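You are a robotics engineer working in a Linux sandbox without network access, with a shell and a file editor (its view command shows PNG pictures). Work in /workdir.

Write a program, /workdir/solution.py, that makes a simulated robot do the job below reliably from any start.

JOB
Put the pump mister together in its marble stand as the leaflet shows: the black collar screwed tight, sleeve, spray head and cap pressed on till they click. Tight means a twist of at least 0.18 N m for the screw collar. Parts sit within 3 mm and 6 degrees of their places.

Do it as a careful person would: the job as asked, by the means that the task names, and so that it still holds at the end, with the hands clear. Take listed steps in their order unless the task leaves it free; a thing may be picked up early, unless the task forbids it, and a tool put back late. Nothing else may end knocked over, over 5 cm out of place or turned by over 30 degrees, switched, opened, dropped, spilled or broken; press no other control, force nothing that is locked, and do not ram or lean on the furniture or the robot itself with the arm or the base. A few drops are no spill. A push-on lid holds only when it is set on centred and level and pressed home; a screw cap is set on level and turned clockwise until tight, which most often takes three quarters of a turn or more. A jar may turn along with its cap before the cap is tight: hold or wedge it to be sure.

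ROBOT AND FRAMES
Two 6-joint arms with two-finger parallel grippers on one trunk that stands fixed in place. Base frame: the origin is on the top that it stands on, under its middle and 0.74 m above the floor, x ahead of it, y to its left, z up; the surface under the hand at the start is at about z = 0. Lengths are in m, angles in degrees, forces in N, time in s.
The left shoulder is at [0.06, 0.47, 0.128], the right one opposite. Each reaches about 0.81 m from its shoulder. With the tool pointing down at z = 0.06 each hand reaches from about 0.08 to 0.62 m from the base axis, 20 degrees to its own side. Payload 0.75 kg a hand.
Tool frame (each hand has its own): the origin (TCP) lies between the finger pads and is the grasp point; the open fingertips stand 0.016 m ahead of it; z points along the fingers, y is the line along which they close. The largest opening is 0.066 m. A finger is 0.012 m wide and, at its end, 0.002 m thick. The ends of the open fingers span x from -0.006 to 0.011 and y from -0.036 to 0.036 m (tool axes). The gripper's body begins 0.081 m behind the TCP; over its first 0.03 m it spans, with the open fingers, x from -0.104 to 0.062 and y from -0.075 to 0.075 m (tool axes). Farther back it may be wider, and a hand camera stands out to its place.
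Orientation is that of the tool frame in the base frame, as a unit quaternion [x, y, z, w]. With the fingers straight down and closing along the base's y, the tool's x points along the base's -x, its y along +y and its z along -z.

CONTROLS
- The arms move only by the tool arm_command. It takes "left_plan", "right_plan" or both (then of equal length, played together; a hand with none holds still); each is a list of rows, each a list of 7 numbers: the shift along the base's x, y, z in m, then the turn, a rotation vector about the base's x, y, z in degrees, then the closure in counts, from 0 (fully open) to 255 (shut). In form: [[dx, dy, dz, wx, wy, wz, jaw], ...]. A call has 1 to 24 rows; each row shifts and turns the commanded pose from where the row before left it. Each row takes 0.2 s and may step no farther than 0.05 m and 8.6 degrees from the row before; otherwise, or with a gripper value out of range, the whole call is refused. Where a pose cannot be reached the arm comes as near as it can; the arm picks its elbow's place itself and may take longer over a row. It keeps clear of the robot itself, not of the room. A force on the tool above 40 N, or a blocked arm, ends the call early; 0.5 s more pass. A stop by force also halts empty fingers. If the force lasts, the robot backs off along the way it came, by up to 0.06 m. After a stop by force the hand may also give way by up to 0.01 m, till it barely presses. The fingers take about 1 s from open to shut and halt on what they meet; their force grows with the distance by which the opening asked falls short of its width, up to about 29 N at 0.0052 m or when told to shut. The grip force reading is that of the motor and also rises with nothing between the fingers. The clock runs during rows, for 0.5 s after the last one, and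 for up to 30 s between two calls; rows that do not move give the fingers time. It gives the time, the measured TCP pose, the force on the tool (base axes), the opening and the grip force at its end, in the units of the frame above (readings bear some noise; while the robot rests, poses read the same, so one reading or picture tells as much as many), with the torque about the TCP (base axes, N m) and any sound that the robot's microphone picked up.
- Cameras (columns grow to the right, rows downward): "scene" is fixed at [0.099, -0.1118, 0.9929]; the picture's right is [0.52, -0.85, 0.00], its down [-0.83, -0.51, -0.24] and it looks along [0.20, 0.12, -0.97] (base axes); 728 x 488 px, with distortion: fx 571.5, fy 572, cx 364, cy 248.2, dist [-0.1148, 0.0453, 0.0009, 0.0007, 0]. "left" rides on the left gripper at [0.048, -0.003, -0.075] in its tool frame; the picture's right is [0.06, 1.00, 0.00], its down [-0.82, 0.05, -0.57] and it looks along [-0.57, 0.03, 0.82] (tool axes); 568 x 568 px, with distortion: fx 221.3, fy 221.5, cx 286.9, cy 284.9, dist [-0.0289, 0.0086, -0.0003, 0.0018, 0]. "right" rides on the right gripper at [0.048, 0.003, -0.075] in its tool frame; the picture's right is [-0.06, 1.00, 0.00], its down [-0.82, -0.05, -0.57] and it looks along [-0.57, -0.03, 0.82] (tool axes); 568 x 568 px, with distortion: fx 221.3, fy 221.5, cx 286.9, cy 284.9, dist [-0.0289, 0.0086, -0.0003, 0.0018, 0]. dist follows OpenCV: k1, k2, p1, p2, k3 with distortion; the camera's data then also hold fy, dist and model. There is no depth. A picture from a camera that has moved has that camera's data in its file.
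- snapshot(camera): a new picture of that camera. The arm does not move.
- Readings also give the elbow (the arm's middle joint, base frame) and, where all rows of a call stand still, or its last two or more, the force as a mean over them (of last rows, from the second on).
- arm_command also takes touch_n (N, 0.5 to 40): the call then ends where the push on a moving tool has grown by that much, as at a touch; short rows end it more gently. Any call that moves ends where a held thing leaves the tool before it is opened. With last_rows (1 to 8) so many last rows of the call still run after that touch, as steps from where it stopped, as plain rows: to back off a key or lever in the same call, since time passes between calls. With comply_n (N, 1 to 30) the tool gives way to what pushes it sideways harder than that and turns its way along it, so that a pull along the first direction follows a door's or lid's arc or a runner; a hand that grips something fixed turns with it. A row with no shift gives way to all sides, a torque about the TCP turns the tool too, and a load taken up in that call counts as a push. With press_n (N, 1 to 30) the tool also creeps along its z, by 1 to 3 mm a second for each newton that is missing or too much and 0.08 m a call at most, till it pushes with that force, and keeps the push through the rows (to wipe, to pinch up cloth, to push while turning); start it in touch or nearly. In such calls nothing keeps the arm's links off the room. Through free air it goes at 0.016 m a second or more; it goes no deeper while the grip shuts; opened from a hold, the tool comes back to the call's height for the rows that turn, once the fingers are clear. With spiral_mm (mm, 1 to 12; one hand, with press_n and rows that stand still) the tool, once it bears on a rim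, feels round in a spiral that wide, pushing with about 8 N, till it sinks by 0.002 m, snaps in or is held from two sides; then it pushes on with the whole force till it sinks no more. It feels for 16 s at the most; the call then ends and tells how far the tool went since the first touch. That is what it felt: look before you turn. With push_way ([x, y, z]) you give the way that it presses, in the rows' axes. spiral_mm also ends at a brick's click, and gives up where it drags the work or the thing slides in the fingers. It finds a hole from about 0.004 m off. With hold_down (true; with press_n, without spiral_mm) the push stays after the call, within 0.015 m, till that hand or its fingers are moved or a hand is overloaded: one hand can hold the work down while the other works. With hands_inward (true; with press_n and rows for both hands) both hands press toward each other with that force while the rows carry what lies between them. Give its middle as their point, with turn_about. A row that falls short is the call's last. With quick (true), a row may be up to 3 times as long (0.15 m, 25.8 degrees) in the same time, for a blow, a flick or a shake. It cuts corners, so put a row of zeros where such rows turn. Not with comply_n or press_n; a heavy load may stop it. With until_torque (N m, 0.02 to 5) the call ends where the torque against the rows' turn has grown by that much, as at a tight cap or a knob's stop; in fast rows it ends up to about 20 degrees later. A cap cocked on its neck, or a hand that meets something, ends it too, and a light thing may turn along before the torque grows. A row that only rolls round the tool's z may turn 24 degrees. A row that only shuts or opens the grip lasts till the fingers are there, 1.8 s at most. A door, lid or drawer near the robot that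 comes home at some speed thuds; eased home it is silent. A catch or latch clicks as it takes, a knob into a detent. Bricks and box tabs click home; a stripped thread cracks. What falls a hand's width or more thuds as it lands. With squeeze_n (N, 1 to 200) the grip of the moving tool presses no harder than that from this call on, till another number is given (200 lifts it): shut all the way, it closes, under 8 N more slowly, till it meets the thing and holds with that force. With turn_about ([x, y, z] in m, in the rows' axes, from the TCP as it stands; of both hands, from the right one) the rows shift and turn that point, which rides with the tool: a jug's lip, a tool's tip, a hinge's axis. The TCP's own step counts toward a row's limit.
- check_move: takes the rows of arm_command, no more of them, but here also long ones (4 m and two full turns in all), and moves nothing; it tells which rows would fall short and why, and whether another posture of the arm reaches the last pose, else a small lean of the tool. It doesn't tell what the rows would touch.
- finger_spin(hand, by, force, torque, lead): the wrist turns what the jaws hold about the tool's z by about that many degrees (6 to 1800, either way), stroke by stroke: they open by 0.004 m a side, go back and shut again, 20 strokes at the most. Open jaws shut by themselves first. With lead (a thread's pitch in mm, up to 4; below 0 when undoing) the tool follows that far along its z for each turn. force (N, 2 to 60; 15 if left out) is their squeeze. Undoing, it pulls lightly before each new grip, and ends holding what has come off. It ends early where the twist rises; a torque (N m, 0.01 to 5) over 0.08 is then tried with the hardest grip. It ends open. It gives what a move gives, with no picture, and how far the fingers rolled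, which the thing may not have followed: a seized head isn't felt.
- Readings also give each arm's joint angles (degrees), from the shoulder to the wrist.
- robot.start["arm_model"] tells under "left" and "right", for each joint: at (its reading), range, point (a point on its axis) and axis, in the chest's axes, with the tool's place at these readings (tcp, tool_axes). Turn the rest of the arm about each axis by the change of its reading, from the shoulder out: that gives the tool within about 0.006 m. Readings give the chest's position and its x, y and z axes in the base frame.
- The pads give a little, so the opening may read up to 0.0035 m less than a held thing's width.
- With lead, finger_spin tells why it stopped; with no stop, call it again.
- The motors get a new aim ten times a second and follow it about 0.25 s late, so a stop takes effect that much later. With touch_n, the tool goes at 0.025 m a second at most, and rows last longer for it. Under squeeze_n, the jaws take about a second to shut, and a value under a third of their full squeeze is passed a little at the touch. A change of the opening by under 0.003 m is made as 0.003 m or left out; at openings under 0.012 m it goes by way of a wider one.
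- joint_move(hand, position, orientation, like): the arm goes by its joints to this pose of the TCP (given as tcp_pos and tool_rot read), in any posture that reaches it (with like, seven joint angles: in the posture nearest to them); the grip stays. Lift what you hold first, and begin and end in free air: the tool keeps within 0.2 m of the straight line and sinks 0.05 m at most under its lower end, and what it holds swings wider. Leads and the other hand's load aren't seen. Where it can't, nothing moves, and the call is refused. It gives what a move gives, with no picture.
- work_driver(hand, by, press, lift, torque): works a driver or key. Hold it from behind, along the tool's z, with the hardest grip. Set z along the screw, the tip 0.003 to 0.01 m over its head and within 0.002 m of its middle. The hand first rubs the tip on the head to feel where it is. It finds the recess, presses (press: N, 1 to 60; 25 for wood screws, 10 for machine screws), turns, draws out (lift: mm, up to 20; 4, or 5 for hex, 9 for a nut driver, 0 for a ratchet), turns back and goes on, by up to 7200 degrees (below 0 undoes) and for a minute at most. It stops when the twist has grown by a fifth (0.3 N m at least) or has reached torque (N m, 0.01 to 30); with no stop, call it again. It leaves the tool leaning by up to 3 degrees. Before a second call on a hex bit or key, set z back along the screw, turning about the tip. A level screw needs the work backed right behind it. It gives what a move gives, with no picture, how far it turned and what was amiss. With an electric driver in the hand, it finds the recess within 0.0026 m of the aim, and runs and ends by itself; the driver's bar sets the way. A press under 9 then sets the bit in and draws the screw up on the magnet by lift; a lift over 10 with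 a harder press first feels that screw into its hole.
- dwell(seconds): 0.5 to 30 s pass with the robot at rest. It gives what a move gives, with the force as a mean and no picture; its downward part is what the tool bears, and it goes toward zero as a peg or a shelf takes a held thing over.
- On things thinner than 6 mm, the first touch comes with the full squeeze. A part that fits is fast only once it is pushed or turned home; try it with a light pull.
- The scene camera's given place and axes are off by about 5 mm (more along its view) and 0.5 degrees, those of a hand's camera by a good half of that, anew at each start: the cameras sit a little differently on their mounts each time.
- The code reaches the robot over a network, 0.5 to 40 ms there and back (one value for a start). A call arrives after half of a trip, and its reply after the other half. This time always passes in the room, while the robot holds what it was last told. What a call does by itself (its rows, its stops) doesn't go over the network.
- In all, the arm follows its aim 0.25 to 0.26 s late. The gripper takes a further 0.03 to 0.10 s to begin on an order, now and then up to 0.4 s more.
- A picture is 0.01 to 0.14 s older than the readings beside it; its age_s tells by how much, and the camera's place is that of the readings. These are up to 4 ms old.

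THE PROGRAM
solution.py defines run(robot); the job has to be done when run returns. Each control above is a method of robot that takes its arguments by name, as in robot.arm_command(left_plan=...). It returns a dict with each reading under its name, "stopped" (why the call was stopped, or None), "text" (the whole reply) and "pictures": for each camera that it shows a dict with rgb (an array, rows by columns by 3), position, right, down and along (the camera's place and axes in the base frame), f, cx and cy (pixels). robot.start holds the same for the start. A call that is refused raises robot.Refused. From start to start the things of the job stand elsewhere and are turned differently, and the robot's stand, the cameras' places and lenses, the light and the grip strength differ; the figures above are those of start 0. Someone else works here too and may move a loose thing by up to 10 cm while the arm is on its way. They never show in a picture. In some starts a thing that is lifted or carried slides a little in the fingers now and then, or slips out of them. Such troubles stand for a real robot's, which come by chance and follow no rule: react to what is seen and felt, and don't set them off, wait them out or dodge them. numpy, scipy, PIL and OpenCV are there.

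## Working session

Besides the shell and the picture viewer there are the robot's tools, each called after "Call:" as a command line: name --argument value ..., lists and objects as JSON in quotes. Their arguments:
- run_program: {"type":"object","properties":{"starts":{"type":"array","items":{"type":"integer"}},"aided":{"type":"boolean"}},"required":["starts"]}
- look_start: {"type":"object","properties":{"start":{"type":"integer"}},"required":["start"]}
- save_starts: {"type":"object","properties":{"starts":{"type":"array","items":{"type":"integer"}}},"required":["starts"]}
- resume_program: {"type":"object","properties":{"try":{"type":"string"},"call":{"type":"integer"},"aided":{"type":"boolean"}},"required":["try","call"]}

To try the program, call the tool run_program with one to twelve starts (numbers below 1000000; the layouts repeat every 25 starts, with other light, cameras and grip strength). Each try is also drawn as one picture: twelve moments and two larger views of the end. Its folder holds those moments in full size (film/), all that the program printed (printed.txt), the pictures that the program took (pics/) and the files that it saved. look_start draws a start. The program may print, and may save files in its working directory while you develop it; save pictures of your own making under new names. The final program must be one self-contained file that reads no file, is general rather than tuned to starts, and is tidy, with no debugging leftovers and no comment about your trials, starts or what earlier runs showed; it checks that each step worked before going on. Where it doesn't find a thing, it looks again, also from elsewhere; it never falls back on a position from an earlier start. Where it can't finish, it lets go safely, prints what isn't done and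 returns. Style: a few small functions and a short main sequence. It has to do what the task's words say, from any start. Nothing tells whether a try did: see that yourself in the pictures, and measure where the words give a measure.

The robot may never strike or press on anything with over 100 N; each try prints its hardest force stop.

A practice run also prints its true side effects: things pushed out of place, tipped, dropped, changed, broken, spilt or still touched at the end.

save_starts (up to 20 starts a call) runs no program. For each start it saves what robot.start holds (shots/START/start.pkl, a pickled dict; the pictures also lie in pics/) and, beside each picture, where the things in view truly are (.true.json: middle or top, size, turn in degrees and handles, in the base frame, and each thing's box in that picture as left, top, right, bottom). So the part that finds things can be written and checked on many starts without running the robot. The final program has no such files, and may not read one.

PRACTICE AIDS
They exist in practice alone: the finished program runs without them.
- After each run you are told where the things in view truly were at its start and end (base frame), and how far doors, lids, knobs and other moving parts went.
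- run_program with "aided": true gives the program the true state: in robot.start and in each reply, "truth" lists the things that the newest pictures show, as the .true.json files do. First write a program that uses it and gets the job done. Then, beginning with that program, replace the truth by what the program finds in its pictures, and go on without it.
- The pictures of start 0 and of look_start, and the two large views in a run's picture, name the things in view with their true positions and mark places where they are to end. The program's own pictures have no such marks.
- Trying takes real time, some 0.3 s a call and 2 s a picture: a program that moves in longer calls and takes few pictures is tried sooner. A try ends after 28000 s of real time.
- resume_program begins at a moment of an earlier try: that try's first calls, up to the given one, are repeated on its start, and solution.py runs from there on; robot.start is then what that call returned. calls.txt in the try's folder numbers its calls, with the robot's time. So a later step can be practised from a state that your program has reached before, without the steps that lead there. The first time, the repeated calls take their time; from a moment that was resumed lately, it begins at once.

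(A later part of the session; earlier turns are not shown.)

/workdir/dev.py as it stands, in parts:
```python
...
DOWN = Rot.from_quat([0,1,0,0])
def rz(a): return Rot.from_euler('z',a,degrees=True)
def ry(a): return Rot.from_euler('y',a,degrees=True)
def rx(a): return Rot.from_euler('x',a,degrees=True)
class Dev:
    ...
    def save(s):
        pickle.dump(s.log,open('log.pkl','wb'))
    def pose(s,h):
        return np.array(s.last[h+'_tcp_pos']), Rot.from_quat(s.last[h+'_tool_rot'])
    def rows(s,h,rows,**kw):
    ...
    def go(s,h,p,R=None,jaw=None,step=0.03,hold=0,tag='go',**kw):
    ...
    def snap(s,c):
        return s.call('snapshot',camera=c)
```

View /workdir/v/a.png

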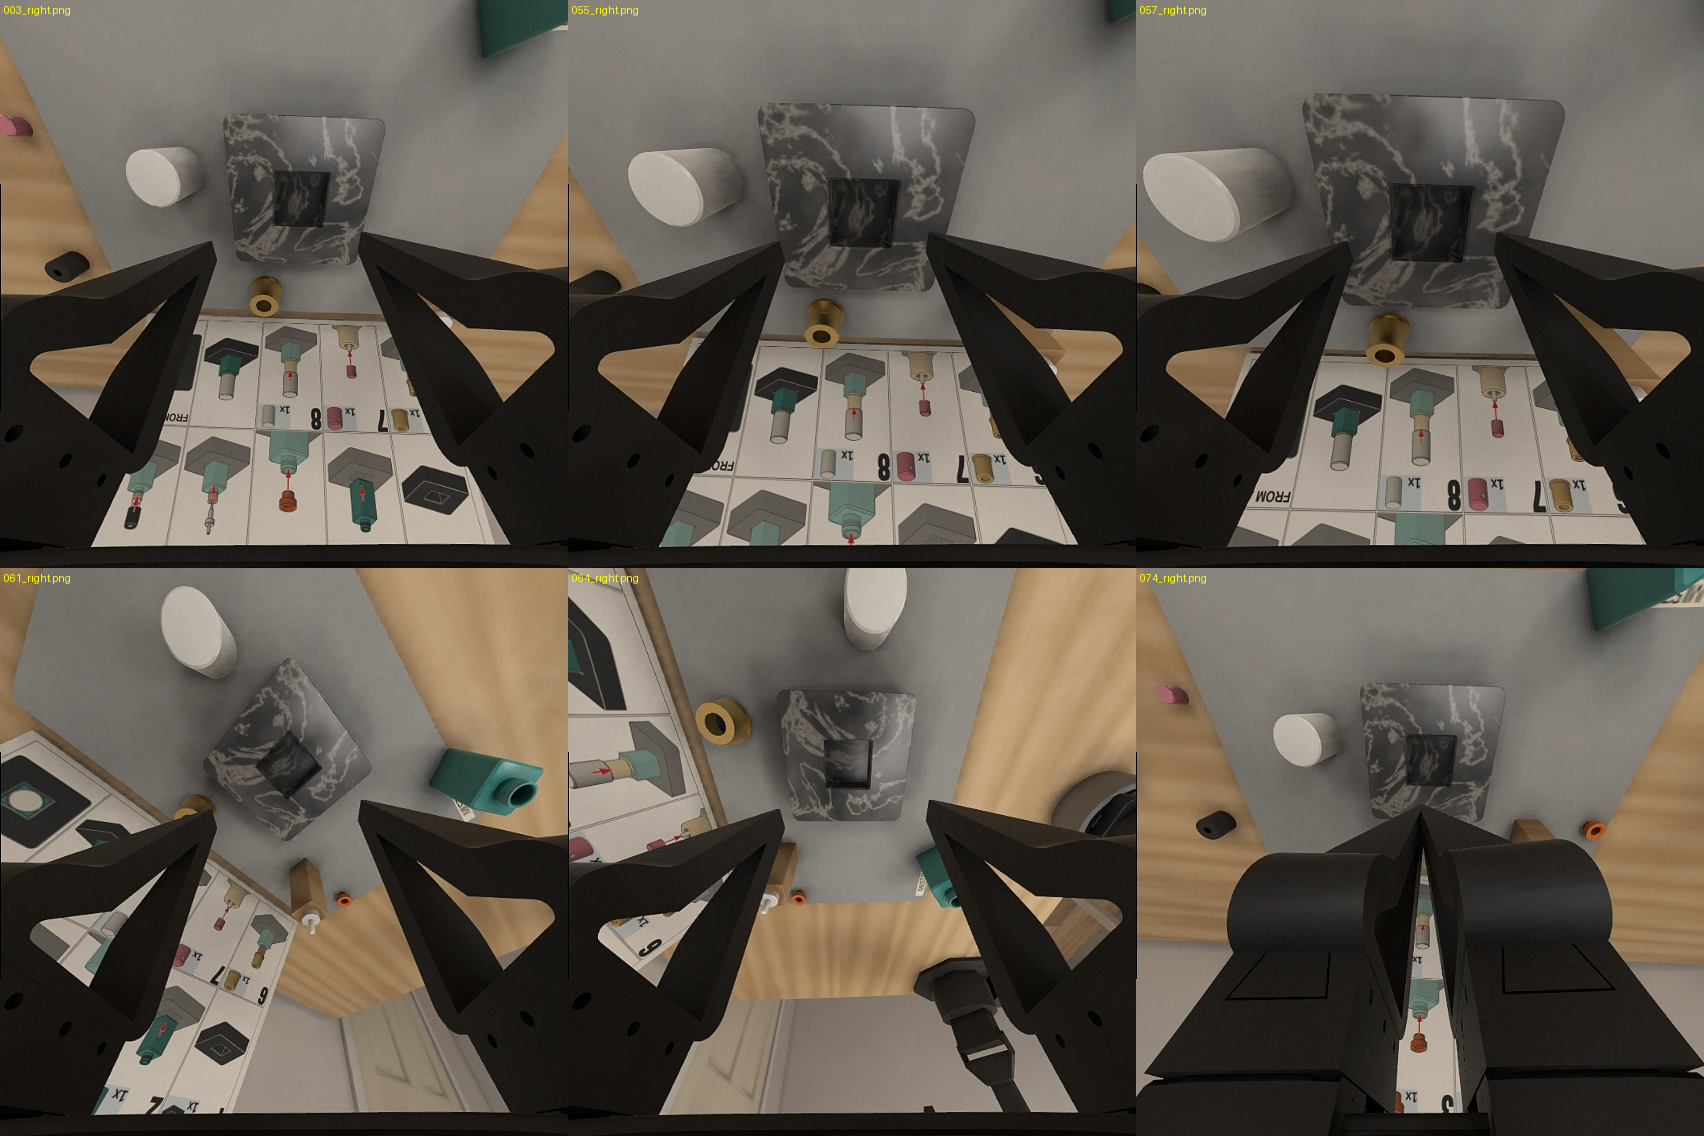

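```bash
cd /workdir; cat > vis.py <<'E'
import numpy as np, cv2, pickle
from scipy.spatial.transform import Rotation as Rot
class Cam:
    def __init__(s,p):
        s.rgb=p['rgb']; s.f=np.array([p['f'],p.get('fy',p['f'])]); s.c=np.array([p['cx'],p['cy']]); s.k=np.array(p.get('dist',np.zeros(5)))
        M=np.c_[p['right'],p['down'],p['along']]
        s.R=Rot.from_matrix(M).as_matrix(); s.t=np.array(p['position'],float)
    def proj(s,P,R=None,t=None):
        R=s.R if R is None else R; t=s.t if t is None else t
        q=(np.asarray(P)-t)@R
        z=np.maximum(q[...,2],1e-4)
        x=q[...,0]/z; y=q[...,1]/z
        r2=np.minimum(x*x+y*y,4.0); k=s.k
        g=1+k[0]*r2+k[1]*r2*r2+k[4]*r2**3
        return np.stack([x*g+2*k[2]*x*y+k[3]*(r2+2*x*x), y*g+k[2]*(r2+2*y*y)+2*k[3]*x*y],-1)*s.f+s.c
    def ray(s,uv):
        K=np.array([[s.f[0],0,s.c[0]],[0,s.f[1],s.c[1]],[0,0,1]])
        n=cv2.undistortPointsIter(np.asarray(uv,float).reshape(-1,1,2),K,s.k,None,None,(3,20,1e-8)).reshape(-1,2)
        d=np.c_[n,np.ones(len(n))]@s.R.T
        return d/np.linalg.norm(d,axis=1,keepdims=True)
    def onz(s,uv,z):
        d=s.ray(uv); return s.t+d*((z-s.t[2])/d[:,2])[:,None]
def rect(cx,cy,sx,sy,z,n=60):
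    c=np.array([[-1,-1],[1,-1],[1,1],[-1,1],[-1,-1]])*[sx/2,sy/2]+[cx,cy]
    P=np.concatenate([np.linspace(c[i],c[i+1],n) for i in range(4)])
    return np.c_[P,np.full(len(P),z)]
def circ(cx,cy,r,z,n=48):
    a=np.linspace(0,2*np.pi,n); return np.c_[cx+r*np.cos(a),cy+r*np.sin(a),np.full(n,z)]
def pics(run):
    log=pickle.load(open(run+'/log.pkl','rb')); out=[]; last=None
    for i,(n,kw,r) in enumerate(log):
        if 'left_tcp_pos' in r: last=r
        for c,p in (r.get('pictures') or {}).items(): out.append((i,c,p,last))
    return out
def draw(im,cam,P,col=(255,0,0),sc=1):
    uv=cam.proj(P); z=((P-cam.t)@cam.R)[:,2]
    for (u,v),zz in zip(uv,z):
        if zz>0.01 and abs(u)<3000 and abs(v)<3000: cv2.circle(im,(int(round((u+.5)*sc-.5)),int(round((v+.5)*sc-.5))),1 if sc>1 else 0,col,-1)
def sheet(ims,out,cols=3):
    h=max(i.shape[0] for i in ims); w=max(i.shape[1] for i in ims)
    W=np.zeros((h*((len(ims)+cols-1)//cols),w*min(cols,len(ims)),3),np.uint8)
    for k,i in enumerate(ims): W[(k//cols)*h:(k//cols)*h+i.shape[0],(k%cols)*w:(k%cols)*w+i.shape[1]]=i
    cv2.imwrite(out,W[...,::-1])
E
cat > t1.py <<'E'
from vis import *
ims=[]
for i,c,p,r in pics('runs/005_start5'):
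    if c=='scene' or i in (50,52,58,60,64): continue
    cam=Cam(p); im=cam.rgb.copy()
    for P in (rect(.35,-.06,.29,.46,.012,200),rect(.34,-.06,.12,.12,.048),rect(.34,-.06,.045,.045,.048,20),circ(.323,-.172,.02,.069)):
        draw(im,cam,P)
    ims.append(im)
sheet(ims[:6],'v/a.png')
E
python3 t1.py
```

```text
(no output)
```

View /workdir/v/a.png

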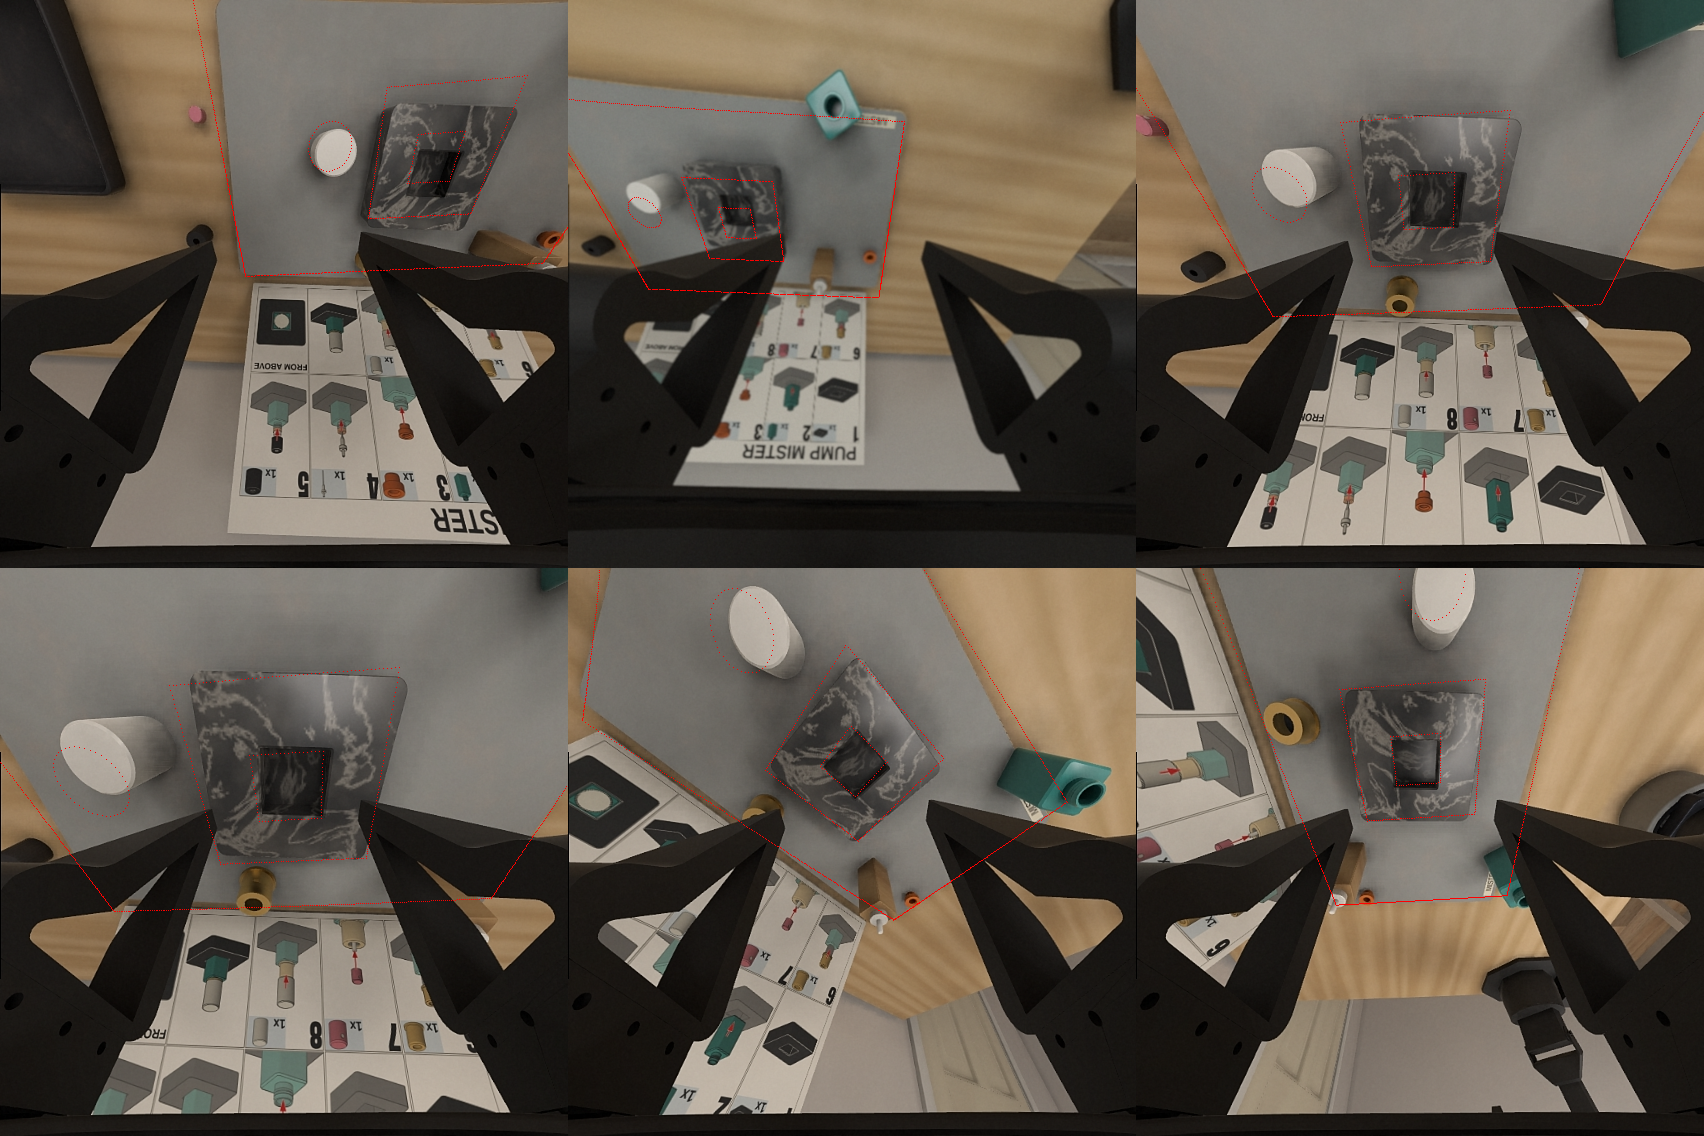

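```bash
cd /workdir; cat > t2.py <<'E'
from vis import *
np.set_printoptions(precision=3,suppress=True,linewidth=200)
ims=[]
for s in range(40):
    st=pickle.load(open(f'shots/{s}/start.pkl','rb'))
    o=f'{s:2d} '
    for h in ('left','right'):
        cam=Cam(st['pictures'][h]); R=Rot.from_quat(st[h+'_tool_rot']).as_matrix(); p=np.array(st[h+'_tcp_pos'])
        o+=f"{h} {np.round((cam.t-p)@R*1000,1)} along {R.T@cam.R[:,2]} right {R.T@cam.R[:,0]} f{cam.f[0]} c{cam.c} k{cam.k[:2]} | "
        if s<9: 
            im=cam.rgb.copy()
            for y in (-.033,.033):
                draw(im,cam,p+np.array([[x,y,.016] for x in np.linspace(-.006,.006,20)])@R.T)
            draw(im,cam,p+np.array([[0,0,z] for z in np.linspace(-.0,.016,20)])@R.T)
            ims.append(im[150:400,130:450].repeat(1,0))
    if s<14: print(o)
sheet(ims,'v/a.png',6)
E
python3 t2.py
```

```text
 0 left [ 48.1  -2.3 -75.6] along [-0.574  0.036  0.818] right [ 0.06   0.998 -0.001] f221.3 c[286.9 284.9] k[-0.029  0.009] | right [ 47.2   2.  -75.3] along [-0.573 -0.034  0.819] right [-0.061  0.998 -0.001] f221.3 c[286.9 284.9] k[-0.029  0.009] | 
 1 left [ 47.   -2.8 -75.6] along [-0.572  0.035  0.82 ] right [0.061 0.998 0.   ] f221.3 c[286.9 284.9] k[-0.029  0.009] | right [ 48.2   2.5 -75.1] along [-0.571 -0.034  0.82 ] right [-0.06   0.998 -0.001] f221.3 c[286.9 284.9] k[-0.029  0.009] | 
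 2 left [ 46.7  -2.5 -75.8] along [-0.574  0.035  0.818] right [ 0.059  0.998 -0.001] f221.3 c[286.9 284.9] k[-0.029  0.009] | right [ 48.8   2.7 -75.1] along [-0.574 -0.035  0.818] right [-0.062  0.998 -0.   ] f221.3 c[286.9 284.9] k[-0.029  0.009] | 
 3 left [ 47.8  -3.6 -76. ] along [-0.573  0.036  0.819] right [ 0.061  0.998 -0.001] f221.3 c[286.9 284.9] k[-0.029  0.009] | right [ 46.9   4.1 -74.9] along [-0.573 -0.035  0.819] right [-0.06   0.998  0.   ] f221.3 c[286.9 284.9] k[-0.029  0.009] | 
 4 left [ 47.3  -2.2 -75.8] along [-0.576  0.034  0.817] right [ 0.059  0.998 -0.   ] f221.3 c[286.9 284.9] k[-0.029  0.009] | right [ 47.6   1.2 -74.6] along [-0.576 -0.035  0.817] right [-0.061  0.998 -0.   ] f221.3 c[286.9 284.9] k[-0.029  0.009] | 
 5 left [ 47.1  -2.8 -75.8] along [-0.574  0.034  0.818] right [0.062 0.998 0.002] f221.3 c[286.9 284.9] k[-0.029  0.009] | right [ 48.1   3.5 -74.9] along [-0.574 -0.034  0.818] right [-0.058  0.998  0.002] f221.3 c[286.9 284.9] k[-0.029  0.009] | 
 6 left [ 48.1  -3.2 -75.5] along [-0.575  0.035  0.818] right [ 0.06   0.998 -0.   ] f221.3 c[286.9 284.9] k[-0.029  0.009] | right [ 46.4   3.6 -75.1] along [-0.574 -0.035  0.818] right [-0.061  0.998 -0.   ] f221.3 c[286.9 284.9] k[-0.029  0.009] | 
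 7 left [ 48.4  -2.3 -75.8] along [-0.574  0.033  0.818] right [0.06  0.998 0.002] f221.3 c[286.9 284.9] k[-0.029  0.009] | right [ 45.8   2.3 -74.3] along [-0.574 -0.036  0.818] right [-0.06   0.998  0.002] f221.3 c[286.9 284.9] k[-0.029  0.009] | 
 8 left [ 46.6  -3.2 -75.6] along [-0.574  0.035  0.818] right [ 0.061  0.998 -0.   ] f221.3 c[286.9 284.9] k[-0.029  0.009] | right [ 48.7   3.8 -74.9] along [-0.575 -0.035  0.818] right [-0.06   0.998 -0.   ] f221.3 c[286.9 284.9] k[-0.029  0.009] | 
 9 left [ 47.1  -2.1 -75.6] along [-0.574  0.033  0.818] right [0.058 0.998 0.001] f221.3 c[286.9 284.9] k[-0.029  0.009] | right [ 48.    1.9 -75.1] along [-0.574 -0.038  0.818] right [-0.062  0.998  0.003] f221.3 c[286.9 284.9] k[-0.029  0.009] | 
10 left [ 46.7  -2.9 -75.8] along [-0.574  0.034  0.818] right [0.061 0.998 0.002] f221.3 c[286.9 284.9] k[-0.029  0.009] | right [ 48.5   3.  -75. ] along [-0.574 -0.036  0.818] right [-0.061  0.998  0.001] f221.3 c[286.9 284.9] k[-0.029  0.009] | 
11 left [ 48.1  -3.4 -75.9] along [-0.574  0.035  0.818] right [ 0.06   0.998 -0.001] f221.3 c[286.9 284.9] k[-0.029  0.009] | right [ 46.3   3.  -75.2] along [-0.575 -0.034  0.818] right [-0.059  0.998  0.   ] f221.3 c[286.9 284.9] k[-0.029  0.009] | 
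12 left [ 48.1  -2.9 -76.1] along [-0.574  0.034  0.818] right [0.06  0.998 0.001] f221.3 c[286.9 284.9] k[-0.029  0.009] | right [ 46.4   2.8 -75. ] along [-0.573 -0.037  0.818] right [-0.061  0.998  0.002] f221.3 c[286.9 284.9] k[-0.029  0.009] | 
13 left [ 48.3  -2.3 -75.7] along [-0.573  0.034  0.819] right [ 0.059  0.998 -0.   ] f221.3 c[286.9 284.9] k[-0.029  0.009] | right [ 46.6   2.4 -74.8] along [-0.575 -0.033  0.818] right [-0.06   0.998 -0.001] f221.3 c[286.9 284.9] k[-0.029  0.009] | 
```

View /workdir/v/a.png

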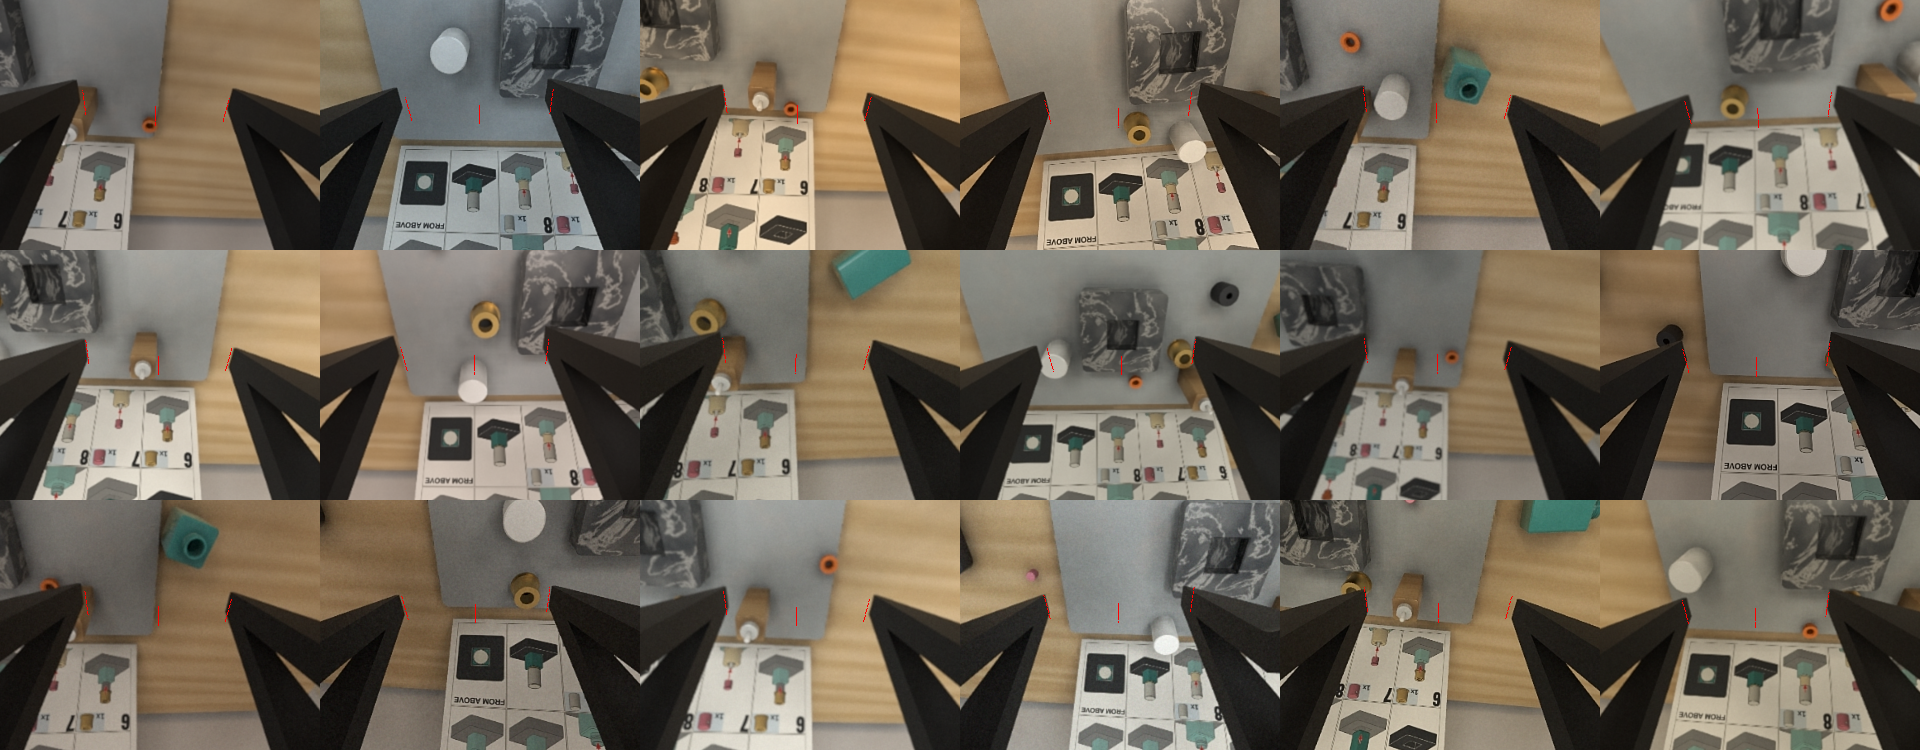

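```bash
cd /workdir; cat > kin.py <<'E'
import numpy as np
from scipy.spatial.transform import Rotation as Rot
J=[0,1,3,4,5,6]
class Kin:
    def __init__(s,start,h):
        m=start['arm_model'][h]; c=np.array(start['chest position']); A=np.array(start['chest axes']).T
        s.q0=np.array(m['at'])[J]; s.pt=np.array(m['point'])[J]@A.T+c; ax=np.array(m['axis'])[J]@A.T; s.ax=ax/np.linalg.norm(ax,axis=1,keepdims=True)
        s.p0=A@np.array(m['tcp'])+c; s.R0=Rot.from_matrix(A@np.array(m['tool_axes']).T).as_matrix(); s.rng=np.array(m['range'])[J]
    def fk(s,q,jac=False):
        R=np.eye(3); t=np.zeros(3); A=[];P=[]
        Rs=Rot.from_rotvec(s.ax*np.radians(q-s.q0)[:,None]).as_matrix()
        for a,p,Q in zip(s.ax,s.pt,Rs):
            A.append(R@a); P.append(R@p+t)
            t=t+R@(p-Q@p); R=R@Q
        p=R@s.p0+t; Rt=R@s.R0
        if not jac: return p,Rt
        A=np.array(A);P=np.array(P)
        return p,Rt,np.r_[np.cross(A,p-P).T,A.T]
    def ik(s,p,R,q,n=20):
        q=np.array(q,float)
        for i in range(n):
            p1,R1,Jm=s.fk(q,True)
            e=np.r_[p-p1,Rot.from_matrix(R@R1.T).as_rotvec()]
            if np.abs(e).max()<1e-6: break
            dq=np.degrees(np.linalg.solve(Jm.T@Jm+1e-6*np.eye(6),Jm.T@e))
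            q+=dq*min(1,20/np.abs(dq).max())
        return q,np.abs(e).max()
E
cat > t3.py <<'E'
from vis import *; from kin import *
np.set_printoptions(precision=2,suppress=True,linewidth=200)
log=pickle.load(open('runs/005_start5/log.pkl','rb'))
st=log[0][2]; h='right'; K=Kin(st,h)
p=np.array(st[h+'_tcp_pos']); R=Rot.from_quat(st[h+'_tool_rot'])
for i,(n,kw,r) in enumerate(log):
    if h+'_tcp_pos' not in r: continue
    for q in kw.get(h+'_plan',[]):
        p=p+q[:3]; R=Rot.from_rotvec(q[3:6],degrees=True)*R
    q=np.array(r[h+'_joint angles'])[J]
    p1,R1=K.fk(q)
    qc,_=K.ik(p,R.as_matrix(),q)
    qm,_=K.ik(np.array(r[h+'_tcp_pos']),Rot.from_quat(r[h+'_tool_rot']).as_matrix(),q)
    print(i,'fkerr',(p1-r[h+'_tcp_pos'])*1000,'q',q,'cmd-read',qc-q)
E
python3 t3.py
```

```text
0 fkerr [ 0.01 -0.05 -0.5 ] q [40.8  7.5 79.2  0.  94.3 40.8] cmd-read [-0.02 -0.04 -0.04  0.04  0.    0.06]
1 fkerr [ 0.01 -0.05 -0.5 ] q [40.8  7.5 79.2  0.  94.3 40.8] cmd-read [-0.02 -0.04 -0.04  0.04  0.    0.06]
2 fkerr [-0.31 -0.24  0.06] q [55.7 28.1 61.4  0.  90.9 55.4] cmd-read [-0.03  0.73 -1.68  0.04  0.56  0.23]
4 fkerr [-0.23  0.25  0.31] q [55.7 28.4 60.8  0.  91.  55.5] cmd-read [-0.13  0.57 -1.31  0.04  0.56  0.03]
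5 fkerr [ 0.05 -0.36  0.38] q [55.6 28.7 60.1  0.  91.4 55.5] cmd-read [-0.12  0.42 -0.85  0.04  0.25 -0.06]
6 fkerr [-0.29 -0.09  0.22] q [55.5 28.8 60.1  0.  91.4 55.5] cmd-read [-0.12  0.46 -1.08  0.04  0.34 -0.16]
7 fkerr [-0.06  0.14  0.5 ] q [55.4 28.9 59.9  0.  91.4 55.4] cmd-read [-0.11  0.5  -1.12  0.04  0.44 -0.15]
8 fkerr [ 0.19 -0.51 -0.05] q [55.3 29.  59.8  0.  91.5 55.3] cmd-read [-0.1   0.55 -1.27  0.04  0.44 -0.15]
9 fkerr [ 0.05 -0.06  0.01] q [55.2 29.2 59.4  0.  91.6 55.2] cmd-read [-0.1   0.49 -1.11  0.04  0.43 -0.14]
10 fkerr [-0.02 -0.45  0.41] q [55.1 29.3 59.1  0.  91.8 55.1] cmd-read [-0.09  0.54 -1.05  0.04  0.33 -0.13]
11 fkerr [-0.08 -0.39 -0.46] q [55.1 29.4 59.1  0.  91.8 55.1] cmd-read [ 0.    0.29 -0.81  0.04  0.23 -0.04]
12 fkerr [-0.08 -0.49 -0.46] q [55.1 29.4 59.1  0.  91.8 55.1] cmd-read [ 0.1   0.15 -0.57  0.04  0.14  0.05]
13 fkerr [ 0.02 -0.49 -0.36] q [55.1 29.4 59.1  0.  91.8 55.1] cmd-read [ 0.19  0.   -0.32  0.04  0.04  0.15]
14 fkerr [ 0.01 -0.4  -0.26] q [55.2 29.4 59.1  0.  91.8 55.2] cmd-read [ 0.18 -0.14 -0.08  0.04 -0.06  0.14]
15 fkerr [-0.1  -0.4  -0.16] q [55.3 29.4 59.1  0.  91.8 55.2] cmd-read [ 0.18 -0.28  0.15  0.04 -0.15  0.24]
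16 fkerr [-0.23  0.3  -0.08] q [55.5 29.4 59.2  0.  91.7 55.4] cmd-read [ 0.07 -0.43  0.29  0.04 -0.14  0.13]
17 fkerr [0.06 0.1  0.02] q [55.5 29.4 59.2 -0.1 91.7 55.4] cmd-read [ 0.17 -0.57  0.52  0.14 -0.24  0.23]
18 fkerr [-0.15 -0.18  0.1 ] q [55.6 29.4 59.3 -0.1 91.7 55.5] cmd-read [ 0.13 -0.36  0.08  0.14 -0.1   0.19]
19 fkerr [-0.05 -0.18  0.1 ] q [55.6 29.4 59.3 -0.1 91.7 55.5] cmd-read [ 0.2  -0.15 -0.27  0.14  0.04  0.26]
20 fkerr [ 0.35 -0.48 -0.1 ] q [55.6 29.4 59.3 -0.1 91.7 55.6] cmd-read [ 0.26  0.06 -0.61  0.14  0.18  0.22]
21 fkerr [ 0.35 -0.48 -0.1 ] q [55.6 29.4 59.3 -0.1 91.7 55.6] cmd-read [ 0.33  0.27 -0.97  0.14  0.32  0.29]
22 fkerr [-0.27 -0.   -0.41] q [55.8 29.5 59.  -0.1 91.8 55.7] cmd-read [ 0.19  0.38 -1.02  0.14  0.36  0.25]
23 fkerr [-0.26  0.03 -0.16] q [55.9 29.7 58.6 -0.1 92.  55.8] cmd-read [ 0.16  0.4  -0.98  0.14  0.3   0.21]
24 fkerr [-0.16 -0.07 -0.16] q [55.9 29.7 58.6 -0.1 92.  55.8] cmd-read [ 0.22  0.61 -1.34  0.14  0.45  0.28]
25 fkerr [-0.07  0.01  0.46] q [55.9 29.7 58.5 -0.1 92.  55.8] cmd-read [ 0.16  0.4  -0.88  0.14  0.3   0.21]
26 fkerr [-0.23 -0.22 -0.51] q [55.9 29.8 58.5 -0.1 92.1 55.8] cmd-read [ 0.09  0.08 -0.52  0.14  0.06  0.15]
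27 fkerr [-0.23 -0.22 -0.41] q [55.9 29.8 58.5 -0.1 92.1 55.9] cmd-read [ 0.03 -0.13 -0.17  0.14 -0.08 -0.01]
28 fkerr [ 0.08 -0.21 -0.13] q [55.9 29.8 58.6 -0.1 92.  55.9] cmd-read [-0.04 -0.34  0.09  0.14 -0.12 -0.08]
29 fkerr [ 0.01 -0.16 -0.29] q [55.9 29.8 58.9 -0.1 91.9 55.9] cmd-read [-0.1  -0.55  0.13  0.14 -0.16 -0.14]
30 fkerr [ 0.24 -0.12 -0.26] q [55.9 29.8 59.2 -0.1 91.7 55.9] cmd-read [-0.17 -0.76  0.18  0.14 -0.1  -0.21]
31 fkerr [-0.16 -0.3   0.58] q [55.9 29.7 59.8 -0.1 91.4 55.9] cmd-read [-0.23 -0.87 -0.08  0.14  0.06 -0.27]
32 fkerr [-0.26 -0.1   0.46] q [55.9 29.7 59.9 -0.1 91.3 55.9] cmd-read [-0.23 -0.86 -0.38  0.14  0.36 -0.27]
33 fkerr [-0.26 -0.1   0.26] q [55.9 29.7 59.9 -0.1 91.3 55.9] cmd-read [-0.23 -0.85 -0.58  0.14  0.55 -0.27]
34 fkerr [-0.34  0.14 -0.12] q [55.9 29.7 59.9 -0.1 91.6 55.9] cmd-read [-0.23 -0.84 -0.79  0.14  0.45 -0.27]
35 fkerr [-0.54 -0.15 -0.32] q [55.9 29.7 59.9 -0.1 91.7 55.8] cmd-read [-0.23 -0.83 -0.99  0.14  0.55 -0.17]
36 fkerr [-0.02 -0.71 -0.4 ] q [55.8 29.7 59.9 -0.1 91.9 55.8] cmd-read [-0.13 -0.82 -1.2   0.14  0.55 -0.17]
37 fkerr [ 0.33 -0.6   0.18] q [55.8 29.6 59.4 -0.1 92.3 55.8] cmd-read [-0.13 -0.71 -0.91  0.14  0.34 -0.17]
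38 fkerr [ 0.52 -0.22  0.39] q [55.8 29.6 59.3 -0.1 92.3 55.8] cmd-read [-0.13 -0.7  -1.02  0.14  0.54 -0.17]
39 fkerr [ 0.12 -0.51  0.2 ] q [55.8 29.6 59.3 -0.1 92.4 55.8] cmd-read [-0.13 -0.71 -0.81  0.14  0.24 -0.17]
40 fkerr [ 0.02 -0.51 -0.  ] q [55.8 29.6 59.3 -0.1 92.4 55.8] cmd-read [-0.13 -0.72 -0.6   0.14  0.05 -0.17]
41 fkerr [ 0.02 -0.52 -0.11] q [55.8 29.6 59.3 -0.1 92.3 55.8] cmd-read [-0.13 -0.73 -0.39  0.14 -0.05 -0.17]
42 fkerr [ 0.01 -0.26 -0.13] q [55.8 29.6 59.3 -0.1 92.  55.8] cmd-read [-0.13 -0.74 -0.19  0.14  0.05 -0.17]
43 fkerr [-0.09 -0.36 -0.23] q [55.8 29.6 59.3 -0.1 92.  55.8] cmd-read [-0.13 -0.75  0.02  0.14 -0.15 -0.17]
44 fkerr [ 0.1  -0.38 -0.44] q [55.8 29.6 59.3 -0.1 91.8 55.8] cmd-read [-0.13 -0.76  0.22  0.14 -0.14 -0.17]
45 fkerr [-0.18 -0.24 -0.33] q [55.8 29.6 59.7 -0.1 91.5 55.8] cmd-read [-0.13 -0.77  0.02  0.14 -0.04 -0.17]
46 fkerr [-0.3  -0.27 -0.2 ] q [55.8 29.5 59.9 -0.1 91.4 55.8] cmd-read [-0.13 -0.67 -0.18  0.14  0.06 -0.17]
47 fkerr [-0.05 -0.22  0.18] q [55.8 29.5 68.5 -0.1 82.3 55.8] cmd-read [-0.13 -0.03 -0.27  0.14  0.01 -0.18]
49 fkerr [-0.24 -0.    0.36] q [55.8 30.  72.4 -0.1 77.2 55.8] cmd-read [-0.13  0.64 -0.3   0.14  0.09 -0.18]
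51 fkerr [-0.01 -0.06  0.23] q [55.8 29.9 54.1 -0.1 97.  55.8] cmd-read [-0.13 -0.44 -1.17  0.14  0.63 -0.17]
53 fkerr [-0.1  -0.25 -0.09] q [55.6 29.9 53.7  0.4 97.3 10.9] cmd-read [ 0.09 -0.43 -0.79 -0.4   0.36 -0.26]
55 fkerr [-0.12 -0.26  0.42] q [ 55.4  29.8  52.6   0.9  98.6 -34.7] cmd-read [ 0.3  -0.35  0.35 -0.93 -0.97  0.35]
57 fkerr [ 0.1  -0.17 -0.43] q [55.6 29.9 53.3 -0.4 97.3 55.3] cmd-read [ 0.07 -0.44 -0.37  0.44  0.33  0.33]
59 fkerr [ 0.34 -0.1  -0.31] q [ 55.8  29.9  52.9  -0.8  98.2 100.2] cmd-read [-0.14 -0.47  0.09  0.84 -0.63  0.42]
61 fkerr [-0.11  0.14  0.36] q [ 55.9  30.3  51.7  -0.9  99.3 145.3] cmd-read [-0.23 -0.91  1.35  0.92 -1.79  0.33]
63 fkerr [ 0.09 -0.37  0.33] q [55.9 30.3 53.2 -0.3 97.5 55.9] cmd-read [-0.23 -0.84 -0.27  0.34  0.13 -0.27]
```

```bash
cd /workdir; cat >> dev.py <<'E'
BASE={'left':np.array([0.06,0.47]),'right':np.array([0.06,-0.47])}
def aim(h,p,tilt=0,roll=0,az=None):
    """tool leaning outward by tilt, heading az (default: radial), rolled about own z"""
    if az is None:
        d=np.array(p[:2])-BASE[h]; az=np.degrees(np.arctan2(d[1],d[0]))
    return rz(az)*ry(-tilt)*DOWN*rz(roll)
E
cat > solution.py <<'E'
import sys; sys.path.insert(0,'/workdir')
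from dev import *
def run(robot):
    d=Dev(robot)
    rng=np.random.default_rng(1)
    park={'left':[0.2,0.33,0.25],'right':[0.2,-0.36,0.25]}
    for h,o in (('right','left'),('left','right')):
        d.go(o,park[o],DOWN)
        sg=1 if h=='left' else -1
        for i in range(22):
            p=np.array([rng.uniform(0.24,0.40),rng.uniform(-0.04,0.22)*sg+(-0.06 if h=='right' else 0),rng.uniform(0.16,0.22)])
            r=np.linalg.norm(p[:2]-BASE[h])
            tilt=rng.uniform(0,35) if r>0.45 else rng.uniform(-10,25)
            if r>0.52: tilt=max(tilt,20)
            R=aim(h,p,tilt,rng.uniform(-50,50))*rx(rng.uniform(-12,12))
            d.go(h,p,R,jaw=[0,0,0,60,120,180,220,255][i%8] if i<16 else 0,hold=3)
            d.snap(h)
    d.snap('scene')
    d.save()
E
```

```text
(no output)
```

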